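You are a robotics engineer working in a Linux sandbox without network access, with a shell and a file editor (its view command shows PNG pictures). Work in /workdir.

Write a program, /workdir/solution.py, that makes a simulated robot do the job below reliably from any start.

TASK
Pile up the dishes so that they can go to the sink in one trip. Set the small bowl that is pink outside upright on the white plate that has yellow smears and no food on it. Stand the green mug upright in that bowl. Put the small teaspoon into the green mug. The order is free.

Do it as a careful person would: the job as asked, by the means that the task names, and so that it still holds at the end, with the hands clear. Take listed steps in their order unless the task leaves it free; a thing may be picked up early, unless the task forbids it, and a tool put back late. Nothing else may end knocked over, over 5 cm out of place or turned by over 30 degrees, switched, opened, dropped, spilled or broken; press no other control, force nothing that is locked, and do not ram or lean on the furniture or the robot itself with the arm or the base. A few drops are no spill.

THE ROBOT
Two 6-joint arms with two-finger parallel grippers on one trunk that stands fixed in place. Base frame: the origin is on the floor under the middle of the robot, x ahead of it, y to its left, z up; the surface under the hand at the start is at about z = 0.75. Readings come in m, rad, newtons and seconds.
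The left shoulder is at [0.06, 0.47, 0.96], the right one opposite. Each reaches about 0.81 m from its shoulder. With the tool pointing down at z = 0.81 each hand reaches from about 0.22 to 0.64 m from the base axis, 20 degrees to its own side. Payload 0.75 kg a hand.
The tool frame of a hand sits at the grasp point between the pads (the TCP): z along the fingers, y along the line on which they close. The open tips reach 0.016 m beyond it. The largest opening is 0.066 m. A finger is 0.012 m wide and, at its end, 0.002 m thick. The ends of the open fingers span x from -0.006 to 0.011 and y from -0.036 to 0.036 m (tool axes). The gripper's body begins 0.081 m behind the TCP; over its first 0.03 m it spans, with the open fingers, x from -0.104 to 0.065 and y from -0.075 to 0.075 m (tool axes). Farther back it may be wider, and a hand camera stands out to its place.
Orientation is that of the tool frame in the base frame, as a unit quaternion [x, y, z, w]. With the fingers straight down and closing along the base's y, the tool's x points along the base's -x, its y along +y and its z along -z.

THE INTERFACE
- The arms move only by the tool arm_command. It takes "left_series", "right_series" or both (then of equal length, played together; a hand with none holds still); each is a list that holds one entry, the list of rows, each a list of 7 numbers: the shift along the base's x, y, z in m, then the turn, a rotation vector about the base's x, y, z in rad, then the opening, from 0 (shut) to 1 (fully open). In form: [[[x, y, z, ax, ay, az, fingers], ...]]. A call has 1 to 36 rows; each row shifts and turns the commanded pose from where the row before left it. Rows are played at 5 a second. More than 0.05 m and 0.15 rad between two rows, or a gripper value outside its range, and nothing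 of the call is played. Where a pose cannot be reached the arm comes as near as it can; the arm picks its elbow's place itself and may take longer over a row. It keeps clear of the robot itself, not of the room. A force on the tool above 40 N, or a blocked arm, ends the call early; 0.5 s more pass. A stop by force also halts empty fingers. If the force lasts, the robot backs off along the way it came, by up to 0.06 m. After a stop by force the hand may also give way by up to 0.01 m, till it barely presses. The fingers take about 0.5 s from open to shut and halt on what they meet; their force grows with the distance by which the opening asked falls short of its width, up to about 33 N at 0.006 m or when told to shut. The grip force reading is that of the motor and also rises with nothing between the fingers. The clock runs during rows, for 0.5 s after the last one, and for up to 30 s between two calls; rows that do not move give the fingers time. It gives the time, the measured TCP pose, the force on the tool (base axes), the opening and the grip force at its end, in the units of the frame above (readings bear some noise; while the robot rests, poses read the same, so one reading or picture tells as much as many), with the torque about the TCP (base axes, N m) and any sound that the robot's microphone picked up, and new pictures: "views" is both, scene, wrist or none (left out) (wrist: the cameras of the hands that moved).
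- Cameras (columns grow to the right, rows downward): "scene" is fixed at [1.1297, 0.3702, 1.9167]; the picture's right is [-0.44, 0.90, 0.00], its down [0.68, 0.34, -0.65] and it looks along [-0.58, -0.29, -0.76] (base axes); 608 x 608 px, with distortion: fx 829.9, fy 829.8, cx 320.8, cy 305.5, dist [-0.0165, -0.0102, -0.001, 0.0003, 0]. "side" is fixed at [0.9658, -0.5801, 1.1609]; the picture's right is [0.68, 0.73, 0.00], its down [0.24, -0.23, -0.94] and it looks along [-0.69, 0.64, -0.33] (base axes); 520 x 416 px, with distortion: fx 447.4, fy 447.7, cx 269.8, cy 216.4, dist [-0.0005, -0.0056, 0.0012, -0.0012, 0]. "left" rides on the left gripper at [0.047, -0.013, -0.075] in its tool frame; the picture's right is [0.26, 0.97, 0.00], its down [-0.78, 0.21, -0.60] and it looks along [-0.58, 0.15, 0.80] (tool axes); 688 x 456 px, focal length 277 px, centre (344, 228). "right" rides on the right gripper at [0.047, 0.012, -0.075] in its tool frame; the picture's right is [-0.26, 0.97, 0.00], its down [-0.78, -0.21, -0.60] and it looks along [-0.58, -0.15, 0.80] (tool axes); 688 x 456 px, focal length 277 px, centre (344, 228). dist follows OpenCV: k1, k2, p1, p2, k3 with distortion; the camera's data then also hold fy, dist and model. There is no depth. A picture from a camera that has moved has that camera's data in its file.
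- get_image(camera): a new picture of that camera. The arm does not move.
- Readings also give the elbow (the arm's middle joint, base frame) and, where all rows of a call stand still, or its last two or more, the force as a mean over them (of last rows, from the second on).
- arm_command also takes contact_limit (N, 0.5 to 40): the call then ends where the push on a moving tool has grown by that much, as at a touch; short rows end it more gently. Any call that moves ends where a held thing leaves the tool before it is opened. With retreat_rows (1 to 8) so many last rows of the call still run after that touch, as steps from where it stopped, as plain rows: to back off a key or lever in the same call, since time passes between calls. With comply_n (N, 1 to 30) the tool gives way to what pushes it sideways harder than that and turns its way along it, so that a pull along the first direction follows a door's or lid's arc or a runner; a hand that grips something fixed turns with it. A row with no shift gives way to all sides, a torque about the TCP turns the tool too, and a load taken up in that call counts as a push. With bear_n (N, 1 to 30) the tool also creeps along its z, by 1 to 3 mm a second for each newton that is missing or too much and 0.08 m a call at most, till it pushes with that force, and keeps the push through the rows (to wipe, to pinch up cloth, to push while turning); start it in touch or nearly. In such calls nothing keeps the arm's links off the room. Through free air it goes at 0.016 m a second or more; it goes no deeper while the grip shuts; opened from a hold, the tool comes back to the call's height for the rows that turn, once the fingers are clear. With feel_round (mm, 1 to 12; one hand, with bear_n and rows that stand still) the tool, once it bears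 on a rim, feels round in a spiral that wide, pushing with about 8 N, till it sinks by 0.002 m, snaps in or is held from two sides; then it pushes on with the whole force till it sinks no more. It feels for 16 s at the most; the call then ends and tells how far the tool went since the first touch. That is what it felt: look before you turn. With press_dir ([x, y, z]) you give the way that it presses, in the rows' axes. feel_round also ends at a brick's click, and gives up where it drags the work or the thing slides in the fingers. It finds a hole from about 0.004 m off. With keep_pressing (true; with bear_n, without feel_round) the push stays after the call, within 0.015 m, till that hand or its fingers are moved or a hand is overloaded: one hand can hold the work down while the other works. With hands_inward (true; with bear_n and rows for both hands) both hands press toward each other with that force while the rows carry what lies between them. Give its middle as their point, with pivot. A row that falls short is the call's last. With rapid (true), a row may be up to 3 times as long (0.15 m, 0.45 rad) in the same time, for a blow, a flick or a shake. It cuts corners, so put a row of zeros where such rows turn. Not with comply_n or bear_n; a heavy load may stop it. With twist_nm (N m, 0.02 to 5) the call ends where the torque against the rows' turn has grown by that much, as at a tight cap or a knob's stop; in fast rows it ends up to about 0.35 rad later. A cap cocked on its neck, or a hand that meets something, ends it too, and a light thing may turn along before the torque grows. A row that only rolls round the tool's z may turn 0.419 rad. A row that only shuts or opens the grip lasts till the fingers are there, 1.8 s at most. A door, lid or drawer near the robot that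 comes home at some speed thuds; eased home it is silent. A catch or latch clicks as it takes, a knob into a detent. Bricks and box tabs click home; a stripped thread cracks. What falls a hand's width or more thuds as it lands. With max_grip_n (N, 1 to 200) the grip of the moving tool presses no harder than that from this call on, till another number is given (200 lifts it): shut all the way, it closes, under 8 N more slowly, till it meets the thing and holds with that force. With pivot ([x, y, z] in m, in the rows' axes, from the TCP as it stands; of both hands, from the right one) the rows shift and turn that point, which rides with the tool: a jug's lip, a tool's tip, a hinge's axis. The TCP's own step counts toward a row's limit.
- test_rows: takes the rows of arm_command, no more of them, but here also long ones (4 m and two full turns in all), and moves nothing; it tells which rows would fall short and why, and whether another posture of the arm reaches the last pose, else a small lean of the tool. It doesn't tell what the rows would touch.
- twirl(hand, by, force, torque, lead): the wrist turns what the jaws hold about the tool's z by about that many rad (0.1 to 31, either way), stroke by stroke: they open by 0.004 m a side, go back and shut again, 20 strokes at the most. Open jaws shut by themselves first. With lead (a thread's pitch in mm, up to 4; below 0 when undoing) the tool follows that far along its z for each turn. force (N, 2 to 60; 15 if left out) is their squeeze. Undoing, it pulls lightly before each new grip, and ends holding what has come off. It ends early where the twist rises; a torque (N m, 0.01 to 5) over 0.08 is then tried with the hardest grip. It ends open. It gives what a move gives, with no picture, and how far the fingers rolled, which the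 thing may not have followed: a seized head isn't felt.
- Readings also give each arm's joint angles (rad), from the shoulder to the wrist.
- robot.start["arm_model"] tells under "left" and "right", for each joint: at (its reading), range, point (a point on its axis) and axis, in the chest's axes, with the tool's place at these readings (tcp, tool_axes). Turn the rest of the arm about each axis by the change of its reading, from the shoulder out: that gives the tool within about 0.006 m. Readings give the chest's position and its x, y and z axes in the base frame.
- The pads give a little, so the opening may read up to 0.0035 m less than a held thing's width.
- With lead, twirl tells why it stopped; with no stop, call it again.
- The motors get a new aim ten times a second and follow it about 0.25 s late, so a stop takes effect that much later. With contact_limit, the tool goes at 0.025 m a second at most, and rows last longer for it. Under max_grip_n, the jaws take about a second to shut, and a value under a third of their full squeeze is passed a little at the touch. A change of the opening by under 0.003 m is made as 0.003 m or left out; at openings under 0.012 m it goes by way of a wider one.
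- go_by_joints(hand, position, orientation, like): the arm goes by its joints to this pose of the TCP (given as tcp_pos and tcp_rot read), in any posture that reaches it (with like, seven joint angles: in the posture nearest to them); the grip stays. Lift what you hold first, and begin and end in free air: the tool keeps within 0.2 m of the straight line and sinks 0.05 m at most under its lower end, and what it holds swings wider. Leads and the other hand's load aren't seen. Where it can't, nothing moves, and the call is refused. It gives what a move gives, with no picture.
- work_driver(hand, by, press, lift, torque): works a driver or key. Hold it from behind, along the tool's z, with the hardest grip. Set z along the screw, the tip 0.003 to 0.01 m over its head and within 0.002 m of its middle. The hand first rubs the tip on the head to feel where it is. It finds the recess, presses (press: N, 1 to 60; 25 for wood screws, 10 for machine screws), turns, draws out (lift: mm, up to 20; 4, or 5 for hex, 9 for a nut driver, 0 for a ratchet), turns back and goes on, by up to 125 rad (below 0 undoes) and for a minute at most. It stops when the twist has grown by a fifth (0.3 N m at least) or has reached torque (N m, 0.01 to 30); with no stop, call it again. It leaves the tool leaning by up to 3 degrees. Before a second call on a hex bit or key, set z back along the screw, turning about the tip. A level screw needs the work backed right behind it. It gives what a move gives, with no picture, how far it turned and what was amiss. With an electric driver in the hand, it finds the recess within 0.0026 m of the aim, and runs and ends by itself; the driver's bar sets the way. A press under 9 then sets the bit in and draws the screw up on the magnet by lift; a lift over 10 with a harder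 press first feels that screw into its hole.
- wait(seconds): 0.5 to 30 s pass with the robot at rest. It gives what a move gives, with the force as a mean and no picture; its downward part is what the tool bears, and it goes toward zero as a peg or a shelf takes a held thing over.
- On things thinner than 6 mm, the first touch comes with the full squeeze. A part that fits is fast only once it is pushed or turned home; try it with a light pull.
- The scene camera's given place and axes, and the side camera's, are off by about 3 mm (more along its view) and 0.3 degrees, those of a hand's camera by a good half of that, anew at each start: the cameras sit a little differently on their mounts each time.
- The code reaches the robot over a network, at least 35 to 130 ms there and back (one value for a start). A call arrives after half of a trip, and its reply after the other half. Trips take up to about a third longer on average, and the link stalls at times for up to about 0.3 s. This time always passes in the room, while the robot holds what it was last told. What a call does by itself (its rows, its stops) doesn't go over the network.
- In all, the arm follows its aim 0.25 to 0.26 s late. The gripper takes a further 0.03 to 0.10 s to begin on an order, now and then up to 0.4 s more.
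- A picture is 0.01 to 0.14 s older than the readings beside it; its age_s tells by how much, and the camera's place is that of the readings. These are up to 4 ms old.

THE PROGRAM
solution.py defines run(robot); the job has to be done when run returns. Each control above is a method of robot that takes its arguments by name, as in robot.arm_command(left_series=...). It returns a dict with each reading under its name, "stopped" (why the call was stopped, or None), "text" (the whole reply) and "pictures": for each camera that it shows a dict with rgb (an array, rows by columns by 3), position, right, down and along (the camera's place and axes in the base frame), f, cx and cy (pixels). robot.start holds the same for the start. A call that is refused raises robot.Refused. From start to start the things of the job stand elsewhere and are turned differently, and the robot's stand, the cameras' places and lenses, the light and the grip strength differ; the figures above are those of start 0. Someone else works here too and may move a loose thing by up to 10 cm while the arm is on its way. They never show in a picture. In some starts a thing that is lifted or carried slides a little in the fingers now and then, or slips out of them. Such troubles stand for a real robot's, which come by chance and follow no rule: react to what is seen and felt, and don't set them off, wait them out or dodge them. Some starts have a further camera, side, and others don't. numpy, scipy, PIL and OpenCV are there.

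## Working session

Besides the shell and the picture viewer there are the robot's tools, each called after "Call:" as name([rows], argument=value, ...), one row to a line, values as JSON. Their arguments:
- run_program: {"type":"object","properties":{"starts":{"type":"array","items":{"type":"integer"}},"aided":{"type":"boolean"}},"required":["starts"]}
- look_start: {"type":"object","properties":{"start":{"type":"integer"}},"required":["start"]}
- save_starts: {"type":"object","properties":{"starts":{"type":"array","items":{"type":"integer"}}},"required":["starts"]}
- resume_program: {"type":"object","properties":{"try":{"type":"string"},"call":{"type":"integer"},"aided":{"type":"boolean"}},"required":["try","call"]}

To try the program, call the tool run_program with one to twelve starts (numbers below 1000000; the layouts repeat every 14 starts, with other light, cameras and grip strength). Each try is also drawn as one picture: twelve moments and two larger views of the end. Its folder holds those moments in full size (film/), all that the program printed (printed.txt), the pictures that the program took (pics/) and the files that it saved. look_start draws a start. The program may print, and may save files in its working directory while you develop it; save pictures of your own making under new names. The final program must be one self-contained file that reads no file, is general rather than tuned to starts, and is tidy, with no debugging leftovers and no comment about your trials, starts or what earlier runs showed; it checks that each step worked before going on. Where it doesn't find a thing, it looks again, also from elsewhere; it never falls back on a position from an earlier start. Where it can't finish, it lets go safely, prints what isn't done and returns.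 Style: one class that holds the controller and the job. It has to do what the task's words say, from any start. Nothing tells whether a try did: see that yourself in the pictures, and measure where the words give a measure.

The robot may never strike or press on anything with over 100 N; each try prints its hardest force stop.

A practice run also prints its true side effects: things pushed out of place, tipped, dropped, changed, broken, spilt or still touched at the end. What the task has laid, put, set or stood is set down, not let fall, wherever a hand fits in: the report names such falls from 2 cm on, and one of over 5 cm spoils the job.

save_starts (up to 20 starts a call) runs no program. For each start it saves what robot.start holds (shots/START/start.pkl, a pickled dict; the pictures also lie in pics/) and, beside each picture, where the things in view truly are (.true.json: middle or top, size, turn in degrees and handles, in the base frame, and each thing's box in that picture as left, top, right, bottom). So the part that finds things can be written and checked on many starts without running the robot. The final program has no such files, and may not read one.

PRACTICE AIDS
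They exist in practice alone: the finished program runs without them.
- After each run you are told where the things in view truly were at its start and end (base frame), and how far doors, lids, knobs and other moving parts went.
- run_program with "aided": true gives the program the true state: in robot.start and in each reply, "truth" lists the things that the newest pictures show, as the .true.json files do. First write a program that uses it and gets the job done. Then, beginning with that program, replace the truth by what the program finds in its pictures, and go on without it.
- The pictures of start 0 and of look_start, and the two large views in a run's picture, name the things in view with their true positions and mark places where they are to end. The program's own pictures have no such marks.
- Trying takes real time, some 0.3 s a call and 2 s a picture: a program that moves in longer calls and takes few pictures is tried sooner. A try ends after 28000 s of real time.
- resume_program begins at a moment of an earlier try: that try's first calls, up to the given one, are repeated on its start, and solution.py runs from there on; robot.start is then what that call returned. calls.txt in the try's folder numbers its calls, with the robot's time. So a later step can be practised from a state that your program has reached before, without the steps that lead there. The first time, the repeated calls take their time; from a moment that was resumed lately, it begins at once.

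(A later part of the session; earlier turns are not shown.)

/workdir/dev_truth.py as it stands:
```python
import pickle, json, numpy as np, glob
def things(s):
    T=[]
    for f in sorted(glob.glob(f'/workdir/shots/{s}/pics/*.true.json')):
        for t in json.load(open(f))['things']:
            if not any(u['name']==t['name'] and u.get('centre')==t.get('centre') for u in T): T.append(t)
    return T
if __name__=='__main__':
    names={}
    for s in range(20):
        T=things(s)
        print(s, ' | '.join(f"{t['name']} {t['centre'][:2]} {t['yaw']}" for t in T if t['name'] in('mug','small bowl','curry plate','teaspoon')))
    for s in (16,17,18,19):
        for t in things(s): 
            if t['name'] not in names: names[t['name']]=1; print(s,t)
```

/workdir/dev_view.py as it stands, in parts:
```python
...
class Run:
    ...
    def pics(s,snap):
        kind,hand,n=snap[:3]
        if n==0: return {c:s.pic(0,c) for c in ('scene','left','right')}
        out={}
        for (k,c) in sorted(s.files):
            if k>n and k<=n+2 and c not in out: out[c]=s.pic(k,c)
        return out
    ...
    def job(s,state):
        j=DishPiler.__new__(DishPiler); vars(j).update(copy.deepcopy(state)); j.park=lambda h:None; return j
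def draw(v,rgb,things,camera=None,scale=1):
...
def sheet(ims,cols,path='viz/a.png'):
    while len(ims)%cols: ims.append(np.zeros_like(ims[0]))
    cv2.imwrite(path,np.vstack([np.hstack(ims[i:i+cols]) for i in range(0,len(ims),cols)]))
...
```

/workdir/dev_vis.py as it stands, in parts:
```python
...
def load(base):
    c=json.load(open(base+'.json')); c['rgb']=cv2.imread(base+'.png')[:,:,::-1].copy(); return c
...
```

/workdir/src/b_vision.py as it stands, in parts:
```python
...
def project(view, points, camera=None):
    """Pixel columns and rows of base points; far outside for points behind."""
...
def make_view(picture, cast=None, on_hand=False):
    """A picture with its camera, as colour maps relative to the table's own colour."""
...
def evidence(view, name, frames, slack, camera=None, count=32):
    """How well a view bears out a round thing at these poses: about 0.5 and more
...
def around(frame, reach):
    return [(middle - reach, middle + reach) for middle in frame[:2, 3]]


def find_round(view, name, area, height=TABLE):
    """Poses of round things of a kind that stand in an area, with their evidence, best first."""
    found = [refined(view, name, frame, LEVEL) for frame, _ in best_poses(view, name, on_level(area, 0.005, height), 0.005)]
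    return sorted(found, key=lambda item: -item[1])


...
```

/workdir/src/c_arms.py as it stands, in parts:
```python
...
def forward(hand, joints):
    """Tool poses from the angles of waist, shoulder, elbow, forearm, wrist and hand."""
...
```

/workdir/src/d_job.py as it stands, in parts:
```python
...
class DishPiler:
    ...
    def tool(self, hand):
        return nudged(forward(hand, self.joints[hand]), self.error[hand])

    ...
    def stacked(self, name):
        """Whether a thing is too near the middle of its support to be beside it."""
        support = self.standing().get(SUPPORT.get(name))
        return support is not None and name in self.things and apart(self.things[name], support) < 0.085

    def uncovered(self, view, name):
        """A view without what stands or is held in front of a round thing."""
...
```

```bash
cd /workdir && sed -n 1,330p src/b_vision.py
```

```text
# -------------------------------------------------------------------- vision

def project(view, points, camera=None):
    """Pixel columns and rows of base points; far outside for points behind."""
    camera = view.camera if camera is None else camera
    local = (points - camera[..., None, :3, 3]) @ camera[..., :3, :3]
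    depth = np.maximum(local[..., 2], 1e-4)
    x, y = local[..., 0] / depth, local[..., 1] / depth
    if view.dist is not None:
        k1, k2, p1, p2, k3 = view.dist
        r2 = np.minimum(x * x + y * y, 2.0)
        k = 1 + r2 * (k1 + r2 * (k2 + r2 * k3))
        x, y = (x * k + 2 * p1 * x * y + p2 * (r2 + 2 * x * x),
                y * k + p1 * (r2 + 2 * y * y) + 2 * p2 * x * y)
    return np.stack([view.fx * x + view.cx - 0.5, view.fy * y + view.cy - 0.5], -1)


def pixel_index(view, pixels):
    """Nearest rows and columns; what lies outside falls on the hidden border."""
    rows, columns = view.clear.shape
    return (np.clip(pixels[..., 1] + 0.5, 0, rows - 1).astype(np.intp),
            np.clip(pixels[..., 0] + 0.5, 0, columns - 1).astype(np.intp))


def disc(radius):
    return cv2.getStructuringElement(cv2.MORPH_ELLIPSE, (2 * radius + 1,) * 2)


def make_view(picture, cast=None, on_hand=False):
    """A picture with its camera, as colour maps relative to the table's own colour."""
    axes = np.array([picture['right'], picture['down'], picture['along']], float).T
    view = SimpleNamespace(
        camera=pose(picture['position'], Rotation.from_matrix(axes).as_matrix()),
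        fx=picture['f'], fy=picture.get('fy', picture['f']), cx=picture['cx'], cy=picture['cy'],
        dist=picture.get('dist'), on_hand=on_hand, votes={})
    rgb = cv2.GaussianBlur(np.asarray(picture['rgb'], np.float32), (0, 0), 0.6)
    view.clear = np.zeros(rgb.shape[:2], bool)
    view.clear[2:-2, 2:-2] = True

    index = pixel_index(view, project(view, grid(np.arange(0.24, 0.8, 0.01), np.arange(-0.4, 0.4, 0.01), [TABLE])))
    table = rgb[index][view.clear[index]]
    if len(table) < 200:
        table = rgb.reshape(-1, 3)[::29]
    bright = table.mean(1)
    table = table[bright >= 0.55 * np.percentile(bright, 90)]
    view.cast = np.median(table / (table.mean(1, keepdims=True) + 1e-3), 0) if cast is None else cast
    red, green, blue = cv2.split(rgb / (view.cast * max(np.median(table.mean(1)), 20.0)).astype(np.float32))

    total = red + green + blue + 0.25
    view.light = (red + green + blue) / 3
    view.maps = {'dark': -0.4 * np.log(total / 3),
                 'pink': np.clip(np.minimum(red + blue - 2 * green, 2 * (red - green)) / total, 0, 1),
                 'green': np.clip((green - np.maximum(red, blue)) / total, 0, 1),
                 'yellow': (np.minimum(red, green) - blue) / total,
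                 'brown': np.minimum(red - green, green - blue) / total,
                 'teal': (np.minimum(green, blue) - red) / total}
    view.painted = {'pink': view.maps['pink'] > 0.08, 'green': view.maps['green'] > 0.06}
    black = (view.light < 0.3) & ~view.painted['pink'] & ~view.painted['green']
    if on_hand:
        # The fingers reach no higher into the picture than this.
        black[:int(view.cy - 0.34 * view.fy)] = False
    black = cv2.morphologyEx(black.astype(np.uint8), cv2.MORPH_OPEN, disc(3))
    _, labels, sizes, _ = cv2.connectedComponentsWithStats(black)
    robot = sizes[:, cv2.CC_STAT_AREA] > 4000
    robot[labels[~view.clear]], robot[0] = True, False
    view.clear &= cv2.dilate(robot[labels].astype(np.uint8), disc(3)) == 0
    view.open_to = {'pink': view.clear & ~view.painted['green'], 'green': view.clear & ~view.painted['pink']}
    view.open_to['dark'] = view.open_to['pink'] & view.open_to['green']
    return view


def without(view, hidden):
    return SimpleNamespace(**{**vars(view), 'open_to': {colour: mask & ~hidden for colour, mask in view.open_to.items()}})


def behind(view, things, margin=2):
    """The view without the pixels that these round things cover."""
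    for name, frame in things.items():
        view = without(view, silhouette(view, name, frame, margin))
    return view


def within_bowl(view, frame):
    """The view without the bowl's own wall, which hides the foot of what stands in it."""
    opening = covered(view, placed(frame, rim_points('bowl', 40) * (0.9, 0.9, 1)))
    return without(view, silhouette(view, 'bowl', frame, 2) & ~opening)


def edge_votes(view, colour, slack):
    """Per direction (16) and pixel: does the colour rise that way within `slack` pixels?"""
    if (colour, slack) not in view.votes:
        across = cv2.Sobel(view.maps[colour], cv2.CV_32F, 1, 0) / 4
        down = cv2.Sobel(view.maps[colour], cv2.CV_32F, 0, 1) / 4
        size = np.hypot(across, down) + 1e-6
        low, high = (0.03, 0.09) if colour == 'dark' else (0.012, 0.035)
        strength = np.clip((size - low) / (high - low), 0, 1) * view.clear
        layers = []
        for angle in circle(16):
            agreement = (across * np.float32(np.cos(angle)) + down * np.float32(np.sin(angle))) / size
            layer = strength * np.clip((agreement - 0.85) / 0.1, 0, 1)
            layers.append(cv2.dilate((255 * layer).astype(np.uint8), disc(slack)))
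        view.votes[colour, slack] = np.stack(layers)
    return view.votes[colour, slack]


def rim_points(name, count):
    return ROUND[name].ring * heading(circle(count)) + ROUND[name].rim * UP


def outward(pixels):
    """Normals of a projected rim that is seen from its open side."""
    along = np.roll(pixels, -1, -2) - np.roll(pixels, 1, -2)
    return unit(np.stack([-along[..., 1], along[..., 0]], -1))


def wall_points(name, count):
    """Points on the coloured outside, and their normals."""
    height, radius = ROUND[name].wall.T
    around = heading(circle(count))[:, None]
    normals = unit(around - np.gradient(radius, height)[:, None] * UP)
    return (radius[:, None] * around + height[:, None] * UP).reshape(-1, 3), normals.reshape(-1, 3)


def rim_votes(view, name, frames, slack, camera, count):
    """For points round a rim: whether its edge shows there, whether they are in sight, and their pixels."""
    shape = ROUND[name]
    pixels = project(view, placed(frames, rim_points(name, count)), camera)
    normals, index = outward(pixels), pixel_index(view, pixels)
    direction = np.round(np.arctan2(normals[..., 1], normals[..., 0]) * 8 / np.pi).astype(np.intp) % 16
    layers = edge_votes(view, shape.colour, slack)
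    votes = layers[(direction, *index)]
    if name == 'cup':
        votes = np.maximum(votes, layers[((direction + 8) % 16, *index)])
    return votes / 255, view.open_to[shape.colour][index], pixels


def evidence(view, name, frames, slack, camera=None, count=32):
    """How well a view bears out a round thing at these poses: about 0.5 and more
    where it is, 0 where it is out of sight, below 0 where it is not."""
    shape = ROUND[name]
    camera = view.camera if camera is None else camera
    open_to = view.open_to[shape.colour]
    eye = np.einsum('...ji,...j->...i', frames[..., :3, :3], camera[..., :3, 3] - frames[..., :3, 3])
    sees_inside = eye[..., 2] > shape.rim
    votes, in_sight, _ = rim_votes(view, name, frames, slack, camera, count)
    score = sees_inside * (in_sight * (votes - 0.3)).mean(-1)
    if shape.wall is None:
        return score

    painted = view.painted[shape.colour]
    index = pixel_index(view, project(view, placed(frames, rim_points(name, 12) * (0.8, 0.8, 1)), camera))
    score = score - sees_inside * painted[index].mean(-1)
    points, normals = wall_points(name, count // 2)
    facing = np.maximum((unit(eye[..., None, :] - points) * normals).sum(-1) - 0.2, 0)
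    index = pixel_index(view, project(view, placed(frames, points), camera))
    agreed = (facing * open_to[index] * (2 * painted[index] - 1)).sum(-1)
    return score + 0.6 * agreed / (facing.sum(-1) + 0.01 * len(points))


def outline(view, name, frame, camera, count=96):
    """Points of a thing that show as edges, and the way in which its colour rises there."""
    shape = ROUND[name]
    points = rim_points(name, count)
    normals = outward(project(view, placed(frame, points), camera))
    if (camera[:3, 3] - frame[:3, 3]) @ frame[:3, 2] < shape.rim:
        points, normals = points[:0], normals[:0]
    if shape.wall is None:
        return points, normals
    wall = wall_points(name, 60)[0]
    pixels = np.clip(project(view, placed(frame, wall), camera), -1e4, 1e4).astype(np.float32)
    hull = cv2.convexHull(pixels, returnPoints=False)[:, 0]
    points, normals = [points], [normals]
    for first, second in zip(hull, np.roll(hull, -1)):
        along = pixels[second] - pixels[first]
        if min(wall[first, 2], wall[second, 2]) < shape.wall[-1, 0]:
            pieces = int(np.linalg.norm(wall[second] - wall[first]) / 0.004) + 1
            points.append(wall[first] + (np.arange(pieces)[:, None] + 0.5) / pieces * (wall[second] - wall[first]))
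            normals.append(np.tile(unit(np.array([-along[1], along[0]])), (pieces, 1)))
    return np.concatenate(points), np.concatenate(normals)


def edge_offsets(view, colour, pixels, normals, reach):
    """How far along the normals the real edges lie, in pixels, with weights."""
    steps = np.arange(-reach - 1, reach + 1.01, 0.25)
    line = np.clip(pixels[:, None] + steps[:, None] * normals[:, None], -9, 9999)
    profile = map_coordinates(view.maps[colour], [line[..., 1], line[..., 0]], order=1)
    rise, steps = profile[:, 8:] - profile[:, :-8], steps[4:-4]
    best = (np.minimum(rise, 0.1) * np.exp(-0.5 * (steps / reach) ** 2) + rise).argmax(1)
    each = np.arange(len(pixels))
    usable = view.open_to[colour][pixel_index(view, line[each, best + 4])] & (best > 0) & (best < len(steps) - 1)
    return steps[best], usable * np.clip((rise[each, best] - 0.015) / 0.05, 0, 1)


def fit_outlines(sightings, start, information, reaches=(7, 5, 4, 3, 2, 2)):
    """Robust least squares on the things' edges; gives the unknowns and their covariance.

    sightings(x) lists (view, name, thing's pose, camera's pose) for the unknowns
    x, which have a prior of zero with the given information matrix.
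    """
    x = np.array(start, float)
    for reach in reaches:
        seen = sightings(x)
        outlines = [outline(*sighting) for sighting in seen]

        def drawn(changed):
            return [project(view, placed(frame, points), camera)
                    for (view, _, frame, camera), (points, _) in zip(changed, outlines)]

        pixels = drawn(seen)
        found = [edge_offsets(view, ROUND[name].colour, at, normals, reach)
                 for (view, name, _, _), at, (_, normals) in zip(seen, pixels, outlines)]
        offsets, weights = (np.concatenate(part) for part in zip(*found))
        pixels, normals = np.concatenate(pixels), np.concatenate([normals for _, normals in outlines])
        slopes = np.array([((np.concatenate(drawn(sightings(x + change))) - pixels) * normals).sum(1) / 1e-5
                           for change in 1e-5 * np.eye(len(x))]).T * (weights > 0)[:, None]
        step = np.zeros(len(x))
        for spread in np.array([1.0, 0.8, 0.6, 0.6, 0.6]) * reach:
            trust = 0.15 * weights / (1 + ((offsets - slopes @ step) / spread) ** 2) ** 2
            total = slopes.T @ (slopes * trust[:, None]) + information
            step = np.linalg.solve(total, slopes.T @ (trust * offsets) - information @ x)
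        x += step
    return x, np.linalg.inv(total)


def peaks(frames, scores, least, distance, most=6):
    """The best scoring poses that lie at least `distance` apart."""
    found, scores = [], scores.copy()
    while len(found) < most and scores.max() >= least:
        best = scores.argmax()
        found.append((frames[best], scores[best]))
        scores[apart(frames, frames[best]) < distance] = -np.inf
    return found


def best_poses(view, name, frames, step):
    """Those of the poses, about `step` apart, that a view bears out best."""
    distance = np.linalg.norm(view.camera[:3, 3] - frames[:, :3, 3].mean(0) - ROUND[name].rim * UP)
    slack = int(np.clip(np.round(0.75 * step * view.fx / distance), 2, 7))
    scores = [evidence(view, name, part, slack) for part in np.array_split(frames, len(frames) // 4000 + 1)]
    return peaks(frames, np.concatenate(scores), 0.15, ROUND[name].radius)


def refined(view, name, frame, freedom):
    """A pose fitted to one view, within the given spreads, and its evidence."""
    change, _ = fit_outlines(lambda x: [(view, name, nudged(frame, x), view.camera)], np.zeros(6),
                             np.diag(1 / np.square(freedom)), (5, 3, 2))
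    frame = nudged(frame, change)
    return frame, evidence(view, name, frame, 2, count=80)


def plate_marks(view, frame):
    """How yellow a plate's smears are, and what share of its well is covered by food."""
    spots = grid(*[np.arange(-0.085, 0.086, 0.003)] * 2)
    radius = np.linalg.norm(spots, axis=1)
    index = pixel_index(view, project(view, placed(frame, np.c_[spots, np.interp(radius, (0.05, 0.07), (0.008, 0.025))])))
    shown = view.open_to['dark'][index] & (view.maps['teal'][index] < 0.04)
    yellow = view.maps['yellow'][index][shown & (radius < 0.085)]
    brown = view.maps['brown'][index][shown & (radius < 0.055)]
    if len(yellow) < 1200 or len(brown) < 400:
        return 0.0, 0.0
    return np.percentile(yellow, 90) - np.percentile(yellow, 30), np.mean(brown > 0.05)


def covered(view, points, margin=0):
    """The pixels within the hull of these points."""
    pixels = project(view, points)
    mask = np.zeros(view.clear.shape, np.uint8)
    if np.abs(pixels).max() < 2e4:
        cv2.fillConvexPoly(mask, cv2.convexHull(np.round(pixels).astype(np.int32)), 1)
    return cv2.dilate(mask, disc(margin)) > 0


def silhouette(view, name, frame, margin=0):
    """The pixels that a round thing covers, without any handle."""
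    shape = ROUND[name]
    points = rim_points(name, 40) * (shape.radius / shape.ring, shape.radius / shape.ring, 1)
    points = np.r_[points, points * (1, 1, 0.5) if shape.wall is None else wall_points(name, 40)[0]]
    return covered(view, placed(frame, points), margin)


def handle_evidence(view, frame):
    """For each of 72 turns of the mug about its axis, how well a view shows the handle there."""
    points = placed(frame @ pose(rotation=about('z', circle(72))), np.insert(HANDLE, 1, 0.0, axis=1))
    index = pixel_index(view, project(view, points))
    slack = int(np.clip(0.003 * view.fx / np.linalg.norm(view.camera[:3, 3] - points[0, 0]), 1, 8))
    telling = view.open_to['green'] & ~silhouette(view, 'mug', frame, 2 * slack)
    green = cv2.dilate((view.painted['green'] & telling).astype(np.uint8), disc(slack))
    return (telling[index] * (2.0 * green[index] - 1)).mean(-1)


def spoon_points(along, across, margin=0.0):
    """Points of the spoon: `across` runs from -1 to 1 over its width plus a margin."""
    along, across = grid(along, across).T
    half = np.interp(along, SPOON[:, 0], SPOON[:, 1]) + margin
    return np.c_[along, across * half, np.interp(along, SPOON[:, 0], SPOON[:, 2])]


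def spoon_evidence(view, frames, grain, slack=0, head_only=False):
    """How well a view shows glinting metal against a plain ground at these poses (up to 1).

    `grain` is the number of pixels over which a sharp edge changes.
    """
    shade = view.maps['dark']
    if ('metal', grain, slack) not in view.votes:
        view.votes['metal', grain, slack] = (cv2.dilate(shade, disc(slack)),
                                             cv2.morphologyEx(shade, cv2.MORPH_GRADIENT, disc(grain)))
    darkest, glint = view.votes['metal', grain, slack]

    def at(points):
        return pixel_index(view, project(view, placed(frames, points)))

    ring = SPOON_HEAD + 0.031 * heading(circle(12))
    ground = at(ring if head_only else np.r_[spoon_points(np.arange(-0.07, 0.071, 0.014), (-1, 1), 0.010),
                                             spoon_points((-0.080, 0.079), (-1, 0, 1))])
    level = np.median(shade[ground], -1)[..., None]

    def odd(values):
        return np.clip((np.abs(values - level) - 0.05) / 0.11, 0, 1)

    def metal(index):
        shown = view.open_to['dark'][index]
        return (odd(darkest[index]) * shown).mean(-1) * np.clip(glint[index] * shown / 0.12, 0, 1).mean(-1)

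    clutter = np.where(view.open_to['dark'][ground], odd(shade[ground]), 0.6).mean(-1)
    head = metal(at(spoon_points(np.arange(0.032, 0.068, 0.008), (-0.75, 0, 0.75))))
    if head_only:
        return head - 1.3 * clutter
    return np.sqrt(head * metal(at(spoon_points(np.arange(-0.067, 0.026, 0.005), (-0.5, 0.5))))) - 1.3 * clutter
```

```bash
cd /workdir && cat src/y_drop.txt; cat dev_lib.py dev_view.py; for s in 131 132 133 134 135 136; do python - $s <<'E'
import pickle,sys
log,snaps=pickle.load(open(f'runs/038_start{sys.argv[1]}/log.pkl','rb'))
T=[r for n,k,kw,r in log if r.get('truth')]
last={}
for r in T:
    tt=r['truth']; tt=tt['things'] if isinstance(tt,dict) else tt
    for t in tt:
        if t['name'] in('mug','small bowl','curry plate') and not(t['name']=='mug' and abs(t['yaw']-110)<.3): last[t['name']]=t
print(sys.argv[1],[(k[:3],v['centre'],v['tilt']) for k,v in last.items()])
E
done
```

```text
class _Exp(_Dev):
    def run(self):
        rng = np.random.default_rng(int(abs(self.robot.start['left_tcp_pos'][0] * 1e4 + self.robot.start['right_tcp_pos'][1] * 1e8)))
        self.target = TARGETS[rng.integers(len(TARGETS))]; self.where = rng.uniform(*RANGE); self.armed = False
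        super().run()

    def carry(self, goals, height):
        self.armed = self.held.name == self.target and len(goals) > 1
        try:
            return super().carry(goals, height)
        finally:
            self.armed = False

    def follow(self, hand, path, speed):
        if self.armed and self.target:
            path = np.atleast_2d(path)
            d = apart(nudged(forward(hand, path), self.error[hand]) @ self.held.pose, self.things[SUPPORT[self.target]])
            if (d < self.where).any():
                super().follow(hand, path[:np.argmax(d < self.where) + 1], speed)
                print('INJECT', self.target, 'at %.3f' % self.where, 'z %.3f' % (self.tool(hand) @ self.held.pose)[2, 3]); self.target = None
                self.send(hand, np.zeros((3, 6)), [0.22, 0.22, 0.22]); 
                with suppress(RuntimeError): self.send(hand, np.zeros((3, 6)))
                raise RuntimeError('injected slip')
        super().follow(hand, path, speed)


_Job = _Exp
import os,sys,time,pickle,glob,json
exec(''.join(open(f).read() for f in sorted(glob.glob('/workdir/src/[a-d]_*.py'))))
from dev_truth import things
np.set_printoptions(precision=3,suppress=True,linewidth=200)
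from dev_lib import *
from PIL import Image
import copy
class Run:
    def __init__(s,tag):
        s.dir=glob.glob(f'/workdir/runs/{tag}*')[0]; s.log,s.snaps=pickle.load(open(s.dir+'/log.pkl','rb'))
        s.files={}; 
        nums={c:sorted(glob.glob(f'{s.dir}/pics/*_{c}.png')) for c in ('scene','left','right','side')}
        for n,name,kw,rep in s.log:
            for c in rep['pictures']: s.files[n,c]=nums[c].pop(0)
        s.looks=[x for x in s.snaps if x[0] in('look','survey')]
    def pic(s,n,c):
        rep=[e for e in s.log if e[0]==n][0][3]
        return dict(rep['pictures'][c],rgb=np.array(Image.open(s.files[n,c]).convert('RGB')))
    def pics(s,snap):
        kind,hand,n=snap[:3]
        if n==0: return {c:s.pic(0,c) for c in ('scene','left','right')}
        out={}
        for (k,c) in sorted(s.files):
            if k>n and k<=n+2 and c not in out: out[c]=s.pic(k,c)
        return out
    def find(s,n): return min(s.looks,key=lambda x:abs(x[2]+(2 if x[0]=='look' else 1)-n))
    def job(s,state):
        j=DishPiler.__new__(DishPiler); vars(j).update(copy.deepcopy(state)); j.park=lambda h:None; return j
def draw(v,rgb,things,camera=None,scale=1):
    camera=v.camera if camera is None else camera
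    im=cv2.resize(np.ascontiguousarray(rgb[:,:,::-1]),None,fx=scale,fy=scale,interpolation=cv2.INTER_CUBIC)
    for n,f in things.items():
        if n=='spoon': P=spoon_points(SPOON[:,0],(-1,1))
        else:
            P=outline(v,n,f,camera,40)[0]
            if n=='mug': P=np.r_[P,np.insert(HANDLE,1,0.0,axis=1)]
        for u in project(v,placed(f,P),camera):
            if abs(u).max()<3000: cv2.circle(im,tuple(int(round(a)) for a in (u+0.5)*scale-0.5),1,(255,255,0),-1)
    return im
def panel(R,snap,state=None,gain=1.0):
    kind,hand,n,before,after,truth=snap; st=state or after; P=R.pics(snap); j=R.job(st)
    v=make_view(P['scene']); im=draw(v,P['scene']['rgb'],j.things,scale=1.5)
    c=project(v,(j.tool(hand)[:3,3] if hand else j.things.get('plate',pose((0.4,0,0.8)))[:3,3]+(0.08,0,0.03))[None])[0]*1.5
    a=cv2.getRectSubPix(im,(342,342),(float(c[0]),float(c[1])))
    if hand:
        w=make_view(P[hand]); cam=j.tool(hand)@np.linalg.inv(forward(hand,j.joints[hand]))@w.camera
        b=draw(w,P[hand]['rgb'],j.things,cam,0.75)
    else: b=cv2.resize(P['scene']['rgb'][133:,:,::-1],(516,342))
    out=np.hstack([a,b]); out=np.clip(out*gain,0,255).astype(np.uint8); cv2.putText(out,str(n+(2 if hand else 1)),(4,18),0,0.6,(0,255,255),2); return out
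def sheet(ims,cols,path='viz/a.png'):
    while len(ims)%cols: ims.append(np.zeros_like(ims[0]))
    cv2.imwrite(path,np.vstack([np.hstack(ims[i:i+cols]) for i in range(0,len(ims),cols)]))
if __name__=='__main__':
    R=Run(sys.argv[1]); sheet([panel(R,R.find(int(n)),gain=1.25) for n in sys.argv[2:]],2)
131 [('sma', [0.382, -0.12, 0.786], 0), ('cur', [0.382, -0.109, 0.764], 0), ('mug', [0.447, 0.108, 0.781], 89)]
132 [('sma', [0.269, -0.017, 0.786], 0), ('cur', [0.288, -0.006, 0.764], 0), ('mug', [0.465, 0.134, 0.781], 89)]
133 [('sma', [0.286, -0.118, 0.786], 0), ('cur', [0.287, -0.118, 0.764], 0), ('mug', [0.293, -0.112, 0.821], 5)]
134 [('sma', [0.315, -0.099, 0.792], 30), ('cur', [0.341, -0.225, 0.764], 0), ('mug', [0.648, -0.099, 0.797], 0)]
135 [('sma', [0.308, -0.172, 0.786], 0), ('cur', [0.303, -0.177, 0.764], 0), ('mug', [0.453, -0.031, 0.781], 89)]
136 [('sma', [0.343, -0.301, 0.786], 0), ('cur', [0.342, -0.304, 0.764], 0), ('mug', [0.575, -0.192, 0.783], 89)]
```

```bash
cd /workdir && sed -n 330,620p src/b_vision.py; grep -n "yaw_of\|hangs(" src/*.py | cut -c1-150 | grep -v z_dev
```

```text
def find_spoons(view, area):
    """Spoon-like poses on the table within an area, with their evidence, best first."""
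    head = pose(-SPOON_HEAD * (1, 0, 0))
    spots = pose(grid(np.arange(*area[0], 0.006), np.arange(*area[1], 0.006), [TABLE]))
    distance = np.linalg.norm(view.camera[:3, 3] - spots[:, :3, 3].mean(0))
    grain = int(np.clip(np.round(0.0025 * view.fx / distance), 2, 6))
    found = []
    for spot, _ in peaks(spots, spoon_evidence(view, spots @ head, grain, 1, head_only=True), 0.1, 0.02, most=10):
        moves = grid(*[(-0.005, 0.0, 0.005)] * 2, [0.0], [0.0], [0.0], circle(90))
        frames = nudged(spot, moves) @ head
        frame = frames[spoon_evidence(view, frames, grain, grain).argmax()]
        for step in (0.002, 0.001):
            moves = grid(*[np.arange(-2, 3) * step] * 2, [0.0], [0.0], [0.0], np.arange(-2, 3) * step * 15)
            scores = spoon_evidence(view, nudged(frame, moves), grain)
            frame = nudged(frame, moves[np.argsort(scores)[-6:]].mean(0))
        found.append((frame, scores.max()))
    return sorted(found, key=lambda item: -item[1])


def edges_along(view, pixels, along, slack):
    """The votes for edges that run the given way at these pixels: those that darken to one side, and to the other."""
    direction = np.round(np.arctan2(along[..., 0], -along[..., 1]) * 8 / np.pi).astype(np.intp) % 8
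    layers, index = edge_votes(view, 'dark', slack), pixel_index(view, pixels)
    return layers[(direction, *index)] / 255, layers[(direction + 8, *index)] / 255


def spoon_edges(view, frames, slack):
    """For the spoon at these poses, the pixels of its outline that show as a sharp edge, and those in sight."""
    corners = np.r_[SPOON, SPOON[-2::-1] * (1, -1, 1)]
    way = np.r_[0.0, np.cumsum(np.linalg.norm(np.diff(corners, axis=0), axis=1))]
    points = np.stack([np.interp(np.arange(0, way[-1], 0.003), way, values) for values in corners.T], -1)
    pixels = project(view, placed(frames, points))
    along = np.roll(pixels, -1, -2) - np.roll(pixels, 1, -2)
    lengths = np.linalg.norm(along, axis=-1).clip(0, 30) / 2 * view.open_to['dark'][pixel_index(view, pixels)]
    return (lengths * np.maximum(*edges_along(view, pixels, along, slack))).sum(-1), lengths.sum(-1)


def searched(score, start, covariance):
    """The best scoring values within a prior, found by ever narrower sampling round the best so far."""
    random, root = np.random.default_rng(0), np.linalg.cholesky(covariance)
    best = np.zeros((1, len(start)))
    for scale, slack, count in ((1.3, 7, 2400), (0.5, 4, 900), (0.3, 4, 500), (0.17, 2, 400), (0.09, 2, 400)):
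        steps = scale * random.standard_normal((count, len(start)))
        tries = np.r_[best, best[random.integers(len(best), size=count)] + steps]
        best = tries[np.argsort(0.005 * np.square(tries).sum(1) - score(start + tries @ root.T, slack))[:16]]
    return start + root @ best[:4].mean(0)


def best_pose(score, frames, spreads):
    """The best scoring of the poses frames(x), for unknowns x with these spreads."""
    return frames(searched(lambda x, slack: score(frames(x), slack), np.zeros(len(spreads)), np.diag(np.square(spreads))))


def fitted_spoon(view, frame, spreads):
    """The spoon's pose near a guess, either way round, as a close view shows it, or None if its outline does not show."""
    def score(frames, slack):
        shown, in_sight = spoon_edges(view, frames, slack)
        return (shown - 0.5 * in_sight) / 400

    guesses = frame @ pose(rotation=about('z', circle(2)))
    frame = max((best_pose(score, lambda x: guess @ stepped(x), spreads) for guess in guesses), key=lambda fit: score(fit, 2))
    shown, in_sight = spoon_edges(view, frame, 2)
    return frame if shown > max(0.7 * in_sight, 180) else None


def spoon_contrast(view, change, frames, slack=0):
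    """How much of a spoon's length stands out at these poses as a narrow strip in a map of change (up to 1)."""
    along = np.arange(-0.068, 0.0681, 0.004)
    head = np.interp(along, (0.02, 0.035), (0, 1))
    pixels = project(view, placed(frames, spoon_points(along, (0, 1)) - 0.003 * np.repeat(head, 2)[:, None] * UP))
    middle, side = pixels[..., ::2, :], pixels[..., 1::2, :]
    span = middle[..., -1:, :] - middle[..., :1, :]
    normal = unit(span) @ np.array([[0.0, 1.0], [-1.0, 0.0]])
    scale = view.fx / np.linalg.norm(frames[..., None, :3, 3] - view.camera[:3, 3], axis=-1)
    half = np.maximum(np.abs(((side - middle) * normal).sum(-1)), (0.001 + 0.004 * head) * scale) + 3 + slack

    def at(picture, way):
        return map_coordinates(picture, np.moveaxis(middle + way * half[..., None] * normal, -1, 0)[::-1], order=1)

    on = at(cv2.dilate(change, disc(slack + 1)), 0)
    strip = np.clip((on - np.maximum(at(change, -1), at(change, 1))) / 0.12, 0, 1)
    length = np.linalg.norm(span, axis=-1) / (scale * np.ptp(along))
    return np.average(length * strip - 0.4 * np.clip(1 - on / 0.1, 0, 1), -1, 1 + 2 * head)


def side_on(view, frames):
    """1 where a camera sees a thing from the side, along its y, and 0 where it sees it from the front."""
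    return np.abs((unit((view.camera[:3, 3] - frames[..., :3, 3]) * (1, 1, 0)) * frames[..., :3, 1]).sum(-1))


def swung_spoon(view, backdrop, tool, guess):
    """The pose of the hanging spoon if it has clearly swung in the fingers, else None.
    `backdrop` is an earlier view of the same camera."""
    change = np.abs(view.maps['dark'] - backdrop.maps['dark']).clip(0, 0.3)
    along = (placed(tool, 0.012 * UP[None])[0] - guess[:3, 3]) @ guess[:3, 0]
    pinch = pose((along, 0.0, np.interp(along, SPOON[:, 0], SPOON[:, 2])))

    def fit(swing):
        spreads = np.array([0.005, 0.004, 0.004, 0.15, swing, 0.03])
        frame = best_pose(lambda frames, slack: spoon_contrast(view, change, frames, (slack - 1) // 2),
                          lambda x: guess @ pinch @ stepped(np.clip(x, -2.5 * spreads, 2.5 * spreads)) @ np.linalg.inv(pinch),
                          spreads)
        return frame, spoon_contrast(view, change, frame)

    frame, score = fit(0.25)
    return frame if side_on(view, tool) > 0.4 and score > max(fit(0.03)[1] + 0.2, 0.35) else None


def spoon_in_mug(view, mug):
    """The pose of a spoon that, seen from above, runs as a thin strip from the mug's floor up across its plain inside, or None."""
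    side, aside, back = grid(circle(90), np.arange(-0.018, 0.019, 0.006), (0.01, 0.025)).T
    tips = aside[:, None] * heading(side + np.pi / 2) - back[:, None] * heading(side) + ROUND['mug'].floor * UP
    rims = 0.033 * heading(side) + ROUND['mug'].height * UP
    pixels = project(view, placed(mug, tips[:, None] + np.linspace(0.4, 0.95, 24)[:, None] * (rims - tips)[:, None]))
    along = pixels[:, -1:] - pixels[:, :1]
    strips = np.minimum(*edges_along(view, pixels, along, 4)).mean(1) * (np.linalg.norm(along[:, 0], axis=1) > 25)
    best = strips.argmax()
    if strips[best] < 0.4:
        return None
    down = unit(tips[best] - rims[best])
    across = unit(np.cross(UP, down))
    return mug @ pose(tips[best] - SPOON[-1, 0] * down, np.c_[down, across, np.cross(down, across)])


def shows(view, name, frame, slack=3):
    """Whether a view bears out a round thing at this pose, as far as it is in sight."""
    votes, in_sight, pixels = rim_votes(view, name, frame, slack, view.camera, 120)
    lengths = in_sight * np.linalg.norm(np.roll(pixels, 1, 0) - pixels, axis=1).clip(0, 30)
    return (lengths @ votes > max(120, 0.5 * lengths.sum())
            or evidence(view, name, frame, slack, count=80) > max(0.08, 0.35 * in_sight.mean()))


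def on_level(area, step, height=TABLE):
    return pose(grid(np.arange(*area[0], step), np.arange(*area[1], step), [height]))


def around(frame, reach):
    return [(middle - reach, middle + reach) for middle in frame[:2, 3]]


def find_round(view, name, area, height=TABLE):
    """Poses of round things of a kind that stand in an area, with their evidence, best first."""
    found = [refined(view, name, frame, LEVEL) for frame, _ in best_poses(view, name, on_level(area, 0.005, height), 0.005)]
    return sorted(found, key=lambda item: -item[1])


def find_painted(view, painted, radius, height, distance):
    """Places on the table above which a body of this size and paint shows."""
    spots = on_level(WORK_AREA, radius / 2)
    body = np.concatenate([radius * heading(circle(6)) + level * UP for level in np.linspace(0, height, 4)])
    index = pixel_index(view, project(view, placed(spots, body)))
    scores = np.where(view.clear[index], 2.0 * painted[index] - 1, 0).mean(-1)
    return [frame for frame, _ in peaks(spots, scores, 0.3, distance, most=3)]


def find_clutter(view):
    """The other things on the table, as upright cylinders."""
    plates = [frame for frame, score in find_round(view, 'plate', WORK_AREA) if score > 0.2]
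    for frame in plates:
        view = behind(view, {'plate': frame}, 5)
    cups = [frame for frame, score in find_round(view, 'cup', WORK_AREA) if score > 0.4]
    jugs = find_painted(view, (view.maps['teal'] > 0.05) & ~view.painted['green'], 0.04, 0.12, 0.15)
    trifles = find_painted(view, view.painted['pink'] & view.open_to['pink'], 0.012, 0.02, 0.08)
    kinds = ((plates, 0.1, 0.045), (cups, 0.05, 0.1), (jugs, 0.1, 0.24), (trifles, 0.05, 0.035))
    return np.reshape([[*frame[:2, 3], radius, TABLE + height] for frames, radius, height in kinds for frame in frames], (-1, 4)), view


def marks_under(view, name, frame, spots):
    """For a thing now at `frame`, how many points under it at each spot are out of sight or show a sharp edge."""
    marked = (cv2.morphologyEx(view.maps['dark'], cv2.MORPH_GRADIENT, disc(1)) > 0.14) | ~view.open_to['dark']
    marked &= ~covered(view, placed(frame, underside(name)), 5)
    points = grid(*[np.arange(-0.08, 0.081, 0.004)] * 2, [0.0])
    points = points[np.abs(points[:, 1]) < 0.04 if name == 'spoon' else np.linalg.norm(points, axis=1) < 0.08]
    return marked[pixel_index(view, project(view, placed(spots, points)))].sum(-1)


def unseen(view, points):
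    """Whether points are as low as a cup's rim, at places where a cup would not be fully in the picture."""
    pixels = project(view, points)
    return (points[..., 2] < TABLE + 0.125) & ((pixels < 15) | (pixels > np.subtract(view.clear.shape[::-1], 15))).any(-1)
src/a_head.py:114:def yaw_of(frame):
src/a_head.py:119:    return pose((*frame[:2, 3], height), about('z', yaw_of(frame)))
src/c_arms.py:184:def hangs(frames):
src/d_job.py:203:        self.things[name] = found[0] @ pose(rotation=about('z', yaw_of(known) - yaw_of(found[0])))
src/d_job.py:212:        seat = pose(self.things['bowl'][:3, 3] + ROUND['bowl'].floor * UP, about('z', yaw_of(noted))) @ MUG_SEAT
src/d_job.py:366:        hanging = hangs(frames)[:, None]
src/d_job.py:388:        swing = (yaw_of(goal @ np.linalg.inv(start)) + np.pi) % (2 * np.pi) - np.pi
src/d_job.py:393:                          about('z', angle * (share - 1) + yaw_of(goal)))
src/d_job.py:421:            if hangs(option.goal) or self.route(option.hand, name, option.hold, gripped, option.goal) is not None:
src/d_job.py:552:        if held.name == 'spoon' and hangs(frame) and clearance(placed(frame, SPOON[-1:]), self.obstacles()) > 0.005:
src/d_job.py:570:            if hangs(above) or hangs(self.things[name]):
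```

```bash
cd /workdir && cat > dev_u1.py <<'E'
from dev_view import *
# scene crops of surveys in which a dish is askew
ims=[]
for tag in sys.argv[1:]:
    R=Run(tag); k=0
    for snap in R.looks:
        truth=snap[5]
        bad=[n for n in('mug','bowl') if n in truth and truth[n]['tilt']>15]
        if snap[0]=='survey' and bad and k<2:
            k+=1; P=R.pics(snap); v=make_view(P['scene']); t=truth[bad[0]]
            c=project(v,np.array([t['centre']]))[0]
            im=cv2.getRectSubPix(draw(v,P['scene']['rgb'],snap[4]['things'],scale=2),(300,300),(float(2*c[0]),float(2*c[1])))
            ims.append(im); f=snap[4]['things'].get(bad[0])
            print(tag,snap[2],bad,{k:t[k] for k in t if k in('centre','tilt','yaw','size')}, None if f is None else '%.2f'%evidence(v,bad[0],f,2,count=80))
sheet(ims,5)
E
python dev_u1.py 038_start131 038_start132 038_start134 038_start135 038_start136
```

```text
038_start131 62 ['mug'] {'centre': [0.447, 0.108, 0.781], 'size': [0.116, 0.078, 0.095], 'yaw': -31.0, 'tilt': 89} 0.33
038_start131 70 ['mug'] {'centre': [0.447, 0.108, 0.781], 'size': [0.116, 0.078, 0.095], 'yaw': -31.0, 'tilt': 89} 0.32
038_start132 54 ['mug'] {'centre': [0.465, 0.134, 0.781], 'size': [0.116, 0.078, 0.095], 'yaw': -90.0, 'tilt': 89} None
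038_start132 87 ['mug'] {'centre': [0.465, 0.134, 0.781], 'size': [0.116, 0.078, 0.095], 'yaw': -90.0, 'tilt': 89} None
038_start134 25 ['bowl'] {'centre': [0.315, -0.099, 0.792], 'size': [0.135, 0.133, 0.062], 'yaw': 85.0, 'tilt': 30} None
038_start134 57 ['bowl'] {'centre': [0.315, -0.099, 0.792], 'size': [0.135, 0.133, 0.062], 'yaw': 85.0, 'tilt': 30} None
038_start135 61 ['mug'] {'centre': [0.453, -0.031, 0.781], 'size': [0.116, 0.078, 0.095], 'yaw': 136.0, 'tilt': 89} 0.26
038_start135 69 ['mug'] {'centre': [0.453, -0.031, 0.781], 'size': [0.116, 0.078, 0.095], 'yaw': 136.0, 'tilt': 89} 0.26
038_start136 62 ['mug'] {'centre': [0.575, -0.192, 0.783], 'size': [0.116, 0.078, 0.095], 'yaw': -34.0, 'tilt': 89} None
038_start136 91 ['mug'] {'centre': [0.575, -0.192, 0.783], 'size': [0.116, 0.078, 0.095], 'yaw': -34.0, 'tilt': 89} None
```

View /workdir/viz/a.png

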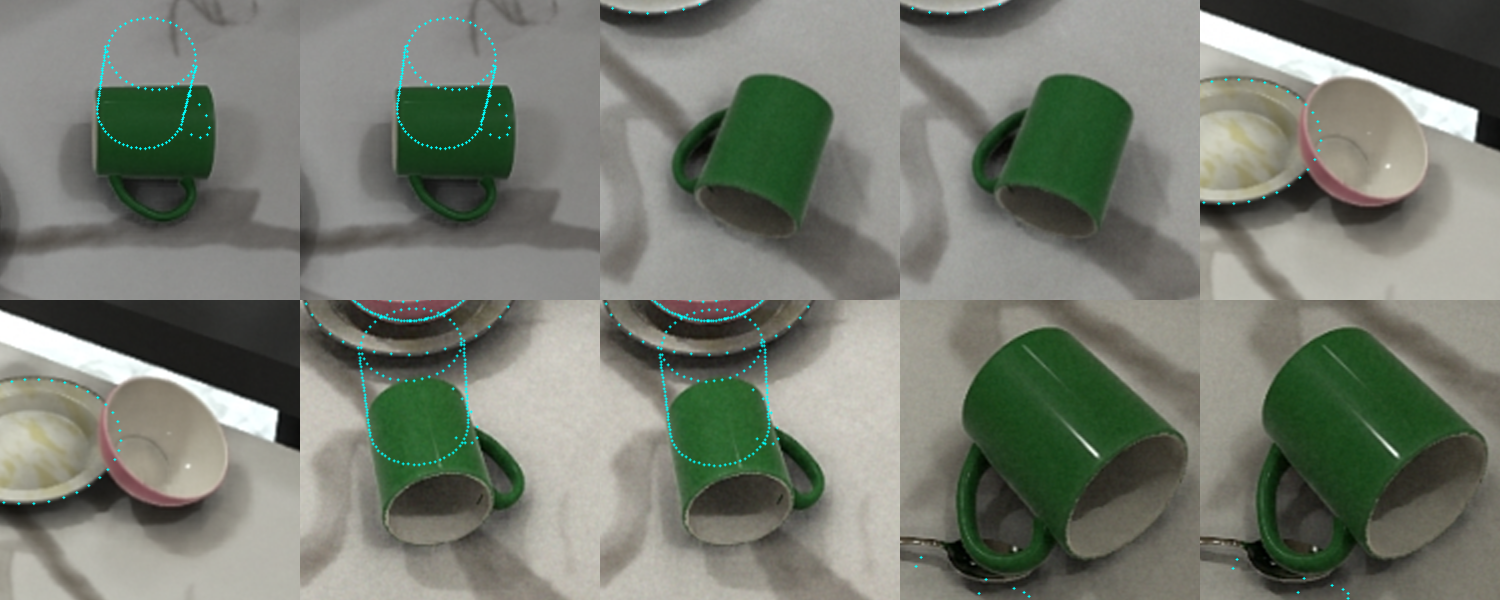

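```bash
cd /workdir && cat > dev_u2.py <<'E'
from dev_view import *
ims=[]
for tag in sys.argv[1:]:
    R=Run(tag); k=0
    for snap in R.looks:
        truth=snap[5]
        bad=[n for n in('mug','bowl') if n in truth and truth[n]['tilt']>15]
        if snap[0]=='look' and bad and k<5:
            P=R.pics(snap); w=make_view(P[snap[1]]); t=truth[bad[0]]
            c=project(w,np.array([t['centre']]))[0]
            if 60<c[0]<630 and 40<c[1]<260:
                k+=1; ims.append(cv2.getRectSubPix(np.ascontiguousarray(P[snap[1]]['rgb'][:,:,::-1]),(240,240),(float(c[0]),float(c[1]))))
sheet(ims,6)
E
python dev_u2.py 038_start131 038_start132 038_start135 038_start136
```

```text
(no output)
```

View /workdir/viz/a.png

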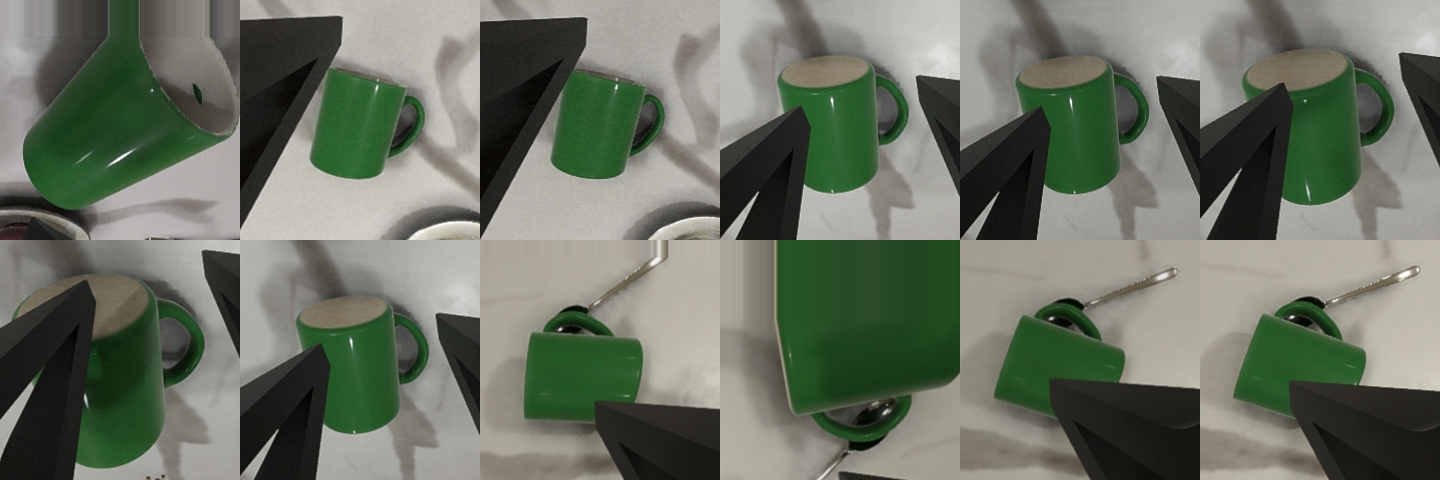

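```bash
cd /workdir && cat > dev_u3.py <<'E'
from dev_view import *
from multiprocessing import Pool
def one(tag):
    try: R=Run(tag)
    except Exception: return []
    out=[]
    for snap in R.looks:
        kind,hand,n,before,after,truth=snap
        if 'mug' not in truth or 'mug' not in after['things']: continue
        j=R.job(after)
        if j.stacked('mug') or (j.held and j.held.name=='mug'): continue
        lying=truth['mug']['tilt']>30
        if kind=='survey':
            v=make_view(R.pics(snap)['scene']); out.append(('scene',lying,float(evidence(j.uncovered(v,'mug'),'mug',j.things['mug'],2,count=80)),tag,n))
        elif lying:
            w=make_view(R.pics(snap)[hand],None,True); w.camera=j.tool(hand)@np.linalg.inv(forward(hand,j.joints[hand]))@w.camera
            f=find_round(w,'mug',around(j.things['mug'],0.2))
            if f: out.append(('wrist',lying,float(f[0][1]),tag,n))
    return out
if __name__=='__main__':
    tags=[d.split('/')[1] for d in sorted(glob.glob('runs/*/log.pkl')) if d[5:8] in('025','028','030','038','040','044','045')]
    with Pool(2) as p: res=sum(p.map(one,tags),[])
    for cam in('scene','wrist'):
        for ly in(False,True):
            v=sorted((round(r[2],2),r[3],r[4]) for r in res if r[0]==cam and r[1]==ly)
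            if v: print(cam,ly,len(v),np.percentile([x[0] for x in v],[0,5,50,100]),v[:3],v[-3:])
E
python dev_u3.py
```

```text
scene False 146 [0.38 0.57 0.65 0.84] [(0.38, '038_start132', 31), (0.39, '038_start132', 2), (0.52, '030_start125', 2)] [(0.78, '040_start207', 35), (0.84, '025_start95', 2), (0.84, '025_start95', 32)]
scene True 22 [0.26  0.26  0.295 0.33 ] [(0.26, '038_start135', 61), (0.26, '038_start135', 69), (0.26, '038_start135', 109)] [(0.33, '038_start131', 102), (0.33, '038_start131', 118), (0.33, '038_start131', 134)]
wrist True 28 [0.06  0.094 0.22  0.29 ] [(0.06, '038_start131', 64), (0.08, '038_start136', 85), (0.12, '038_start131', 72)] [(0.26, '038_start135', 151), (0.27, '038_start135', 63), (0.29, '038_start131', 112)]
```

Call:
run_program(starts=[222,223,224,225,226,227,228,229,230,231,232,233], aided=true)

```text
start 222: the program ran to its end; ended at 165 s after 110 calls; force stops 0; side effects: none; picture: runs/046_start222/film.png
truly, at the start (base frame, m): small bowl middle [0.432, 0.154, 0.781], turned 103.0 degrees; curry plate middle [0.291, -0.086, 0.764], turned -72.0 degrees; mug middle [0.517, -0.064, 0.797], turned -84.0 degrees; teaspoon middle [0.653, -0.121, 0.757], turned -19.0 degrees; toothpick holder middle [0.279, -0.311, 0.764], turned -46.0 degrees; holder cap middle [0.255, -0.334, 0.764], turned -49.0 degrees; tumbler middle [0.53, 0.345, 0.796], turned -90.0 degrees
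truly, at the end (base frame, m): small bowl middle [0.292, -0.085, 0.786], turned 53.0 degrees; curry plate middle [0.291, -0.086, 0.764], turned -72.0 degrees; mug middle [0.296, -0.093, 0.822], turned -75.0 degrees; teaspoon middle [0.281, -0.059, 0.843], turned -105.0 degrees; jug lid middle [0.482, -0.552, 0.97], turned 28.0 degrees; water jug middle [0.46, -0.564, 0.859], turned 28.0 degrees; holder cap middle [0.255, -0.334, 0.764], turned -49.0 degrees; toothpick holder middle [0.279, -0.311, 0.764], turned -46.0 degrees; yoghurt plate middle [0.296, -0.655, 0.764], turned -15.0 degrees; jug lid middle [0.551, -0.72, 0.997], turned 2.0 degrees; tumbler middle [0.53, 0.345, 0.796], turned -90.0 degrees
                                                                                                                                                                                                                                                                                                                                                                                                                                                                                                                                                                                                                                                                                                                                                                                                                                                                                                                                                                                                                                                                                                                                                                                                                                                                                                                                                                                                                                                                                                                                                                                                                                                                                                                                                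                                                                                                                                                                                                                                                                                                                                                                                                                                                                                                                                                                                                                                                                                                                                                                         
TILTS {'b': 0, 'p': 0, 'm': 1, 's': 102}
END calls 110 clock 165.1 cpu 14

start 223: the program ran to its end; ended at 235 s after 152 calls; force stops 0; side effects: none; picture: runs/046_start223/film.png
truly, at the start (base frame, m): small bowl middle [0.342, 0.226, 0.781], turned 90.0 degrees; curry plate middle [0.335, -0.065, 0.764], turned -178.0 degrees; mug middle [0.58, 0.105, 0.797], turned -122.0 degrees; teaspoon middle [0.625, -0.204, 0.757], turned -177.0 degrees; tumbler middle [0.53, 0.345, 0.796], turned -90.0 degrees; toothpick holder middle [0.279, -0.311, 0.764], turned -46.0 degrees; bread crumb middle [0.61, 0.2, 0.752], turned -90.0 degrees; holder cap middle [0.255, -0.334, 0.764], turned -49.0 degrees; mug middle [0.665, 0.325, 0.797], turned 110.0 degrees
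truly, at the end (base frame, m): small bowl middle [0.337, -0.067, 0.786], turned -166.0 degrees; curry plate middle [0.335, -0.065, 0.764], turned -178.0 degrees; mug middle [0.331, -0.072, 0.821], turned -142.0 degrees; teaspoon middle [0.34, -0.041, 0.844], turned -87.0 degrees; jug lid middle [0.482, -0.552, 0.97], turned 28.0 degrees; water jug middle [0.46, -0.564, 0.859], turned 28.0 degrees; holder cap middle [0.255, -0.334, 0.764], turned -49.0 degrees; toothpick holder middle [0.279, -0.311, 0.764], turned -46.0 degrees; yoghurt plate middle [0.296, -0.655, 0.764], turned -15.0 degrees; jug lid middle [0.551, -0.72, 0.997], turned 2.0 degrees; tumbler middle [0.53, 0.345, 0.796], turned -90.0 degrees
                                                                                                                                                                                                                                                                                                                                                                                                                                                                                                                                                                                                                                                                                                                                                                                                                                                                                                                                                                                                                                                                                                                                                                                                                                                                                                                                                                                                                                                                                                                                                                                                                                                                                                                                              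                                                                                                                                                                                                                                                                                                                                                                                                                                                                                                                                                                                                                                                                                                                                                                            
TILTS {'b': 0, 'p': 0, 'm': 6, 's': 64}
END calls 152 clock 234.5 cpu 20

start 224: the program ran to its end; ended at 246 s after 157 calls; force stops 0; side effects: none; picture: runs/046_start224/film.png
truly, at the start (base frame, m): small bowl middle [0.427, 0.224, 0.781], turned -115.0 degrees; curry plate middle [0.292, -0.047, 0.764], turned 93.0 degrees; mug middle [0.492, 0.008, 0.797], turned -168.0 degrees; teaspoon middle [0.644, -0.107, 0.757], turned -123.0 degrees; toothpick holder middle [0.279, -0.261, 0.764], turned -46.0 degrees; holder cap middle [0.255, -0.284, 0.764], turned -49.0 degrees; tumbler middle [0.53, 0.395, 0.796], turned -90.0 degrees; bread crumb middle [0.61, 0.25, 0.752], turned -90.0 degrees; bread crumb middle [0.614, 0.237, 0.752], turned -40.0 degrees; mug middle [0.665, 0.375, 0.797], turned 110.0 degrees; jug lid middle [0.482, -0.502, 0.97], turned 28.0 degrees
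truly, at the end (base frame, m): small bowl middle [0.295, -0.052, 0.786], turned -78.0 degrees; curry plate middle [0.292, -0.047, 0.764], turned 93.0 degrees; mug middle [0.288, -0.05, 0.821], turned 163.0 degrees; teaspoon middle [0.319, -0.063, 0.845], turned 159.0 degrees; jug lid middle [0.482, -0.502, 0.97], turned 28.0 degrees; water jug middle [0.46, -0.514, 0.859], turned 28.0 degrees; yoghurt plate middle [0.296, -0.605, 0.764], turned -15.0 degrees; jug lid middle [0.551, -0.67, 0.997], turned 2.0 degrees; holder cap middle [0.255, -0.284, 0.764], turned -49.0 degrees; toothpick holder middle [0.279, -0.261, 0.764], turned -46.0 degrees; tumbler middle [0.53, 0.395, 0.796], turned -90.0 degrees; water jug middle [0.529, -0.671, 0.869], turned 2.0 degrees
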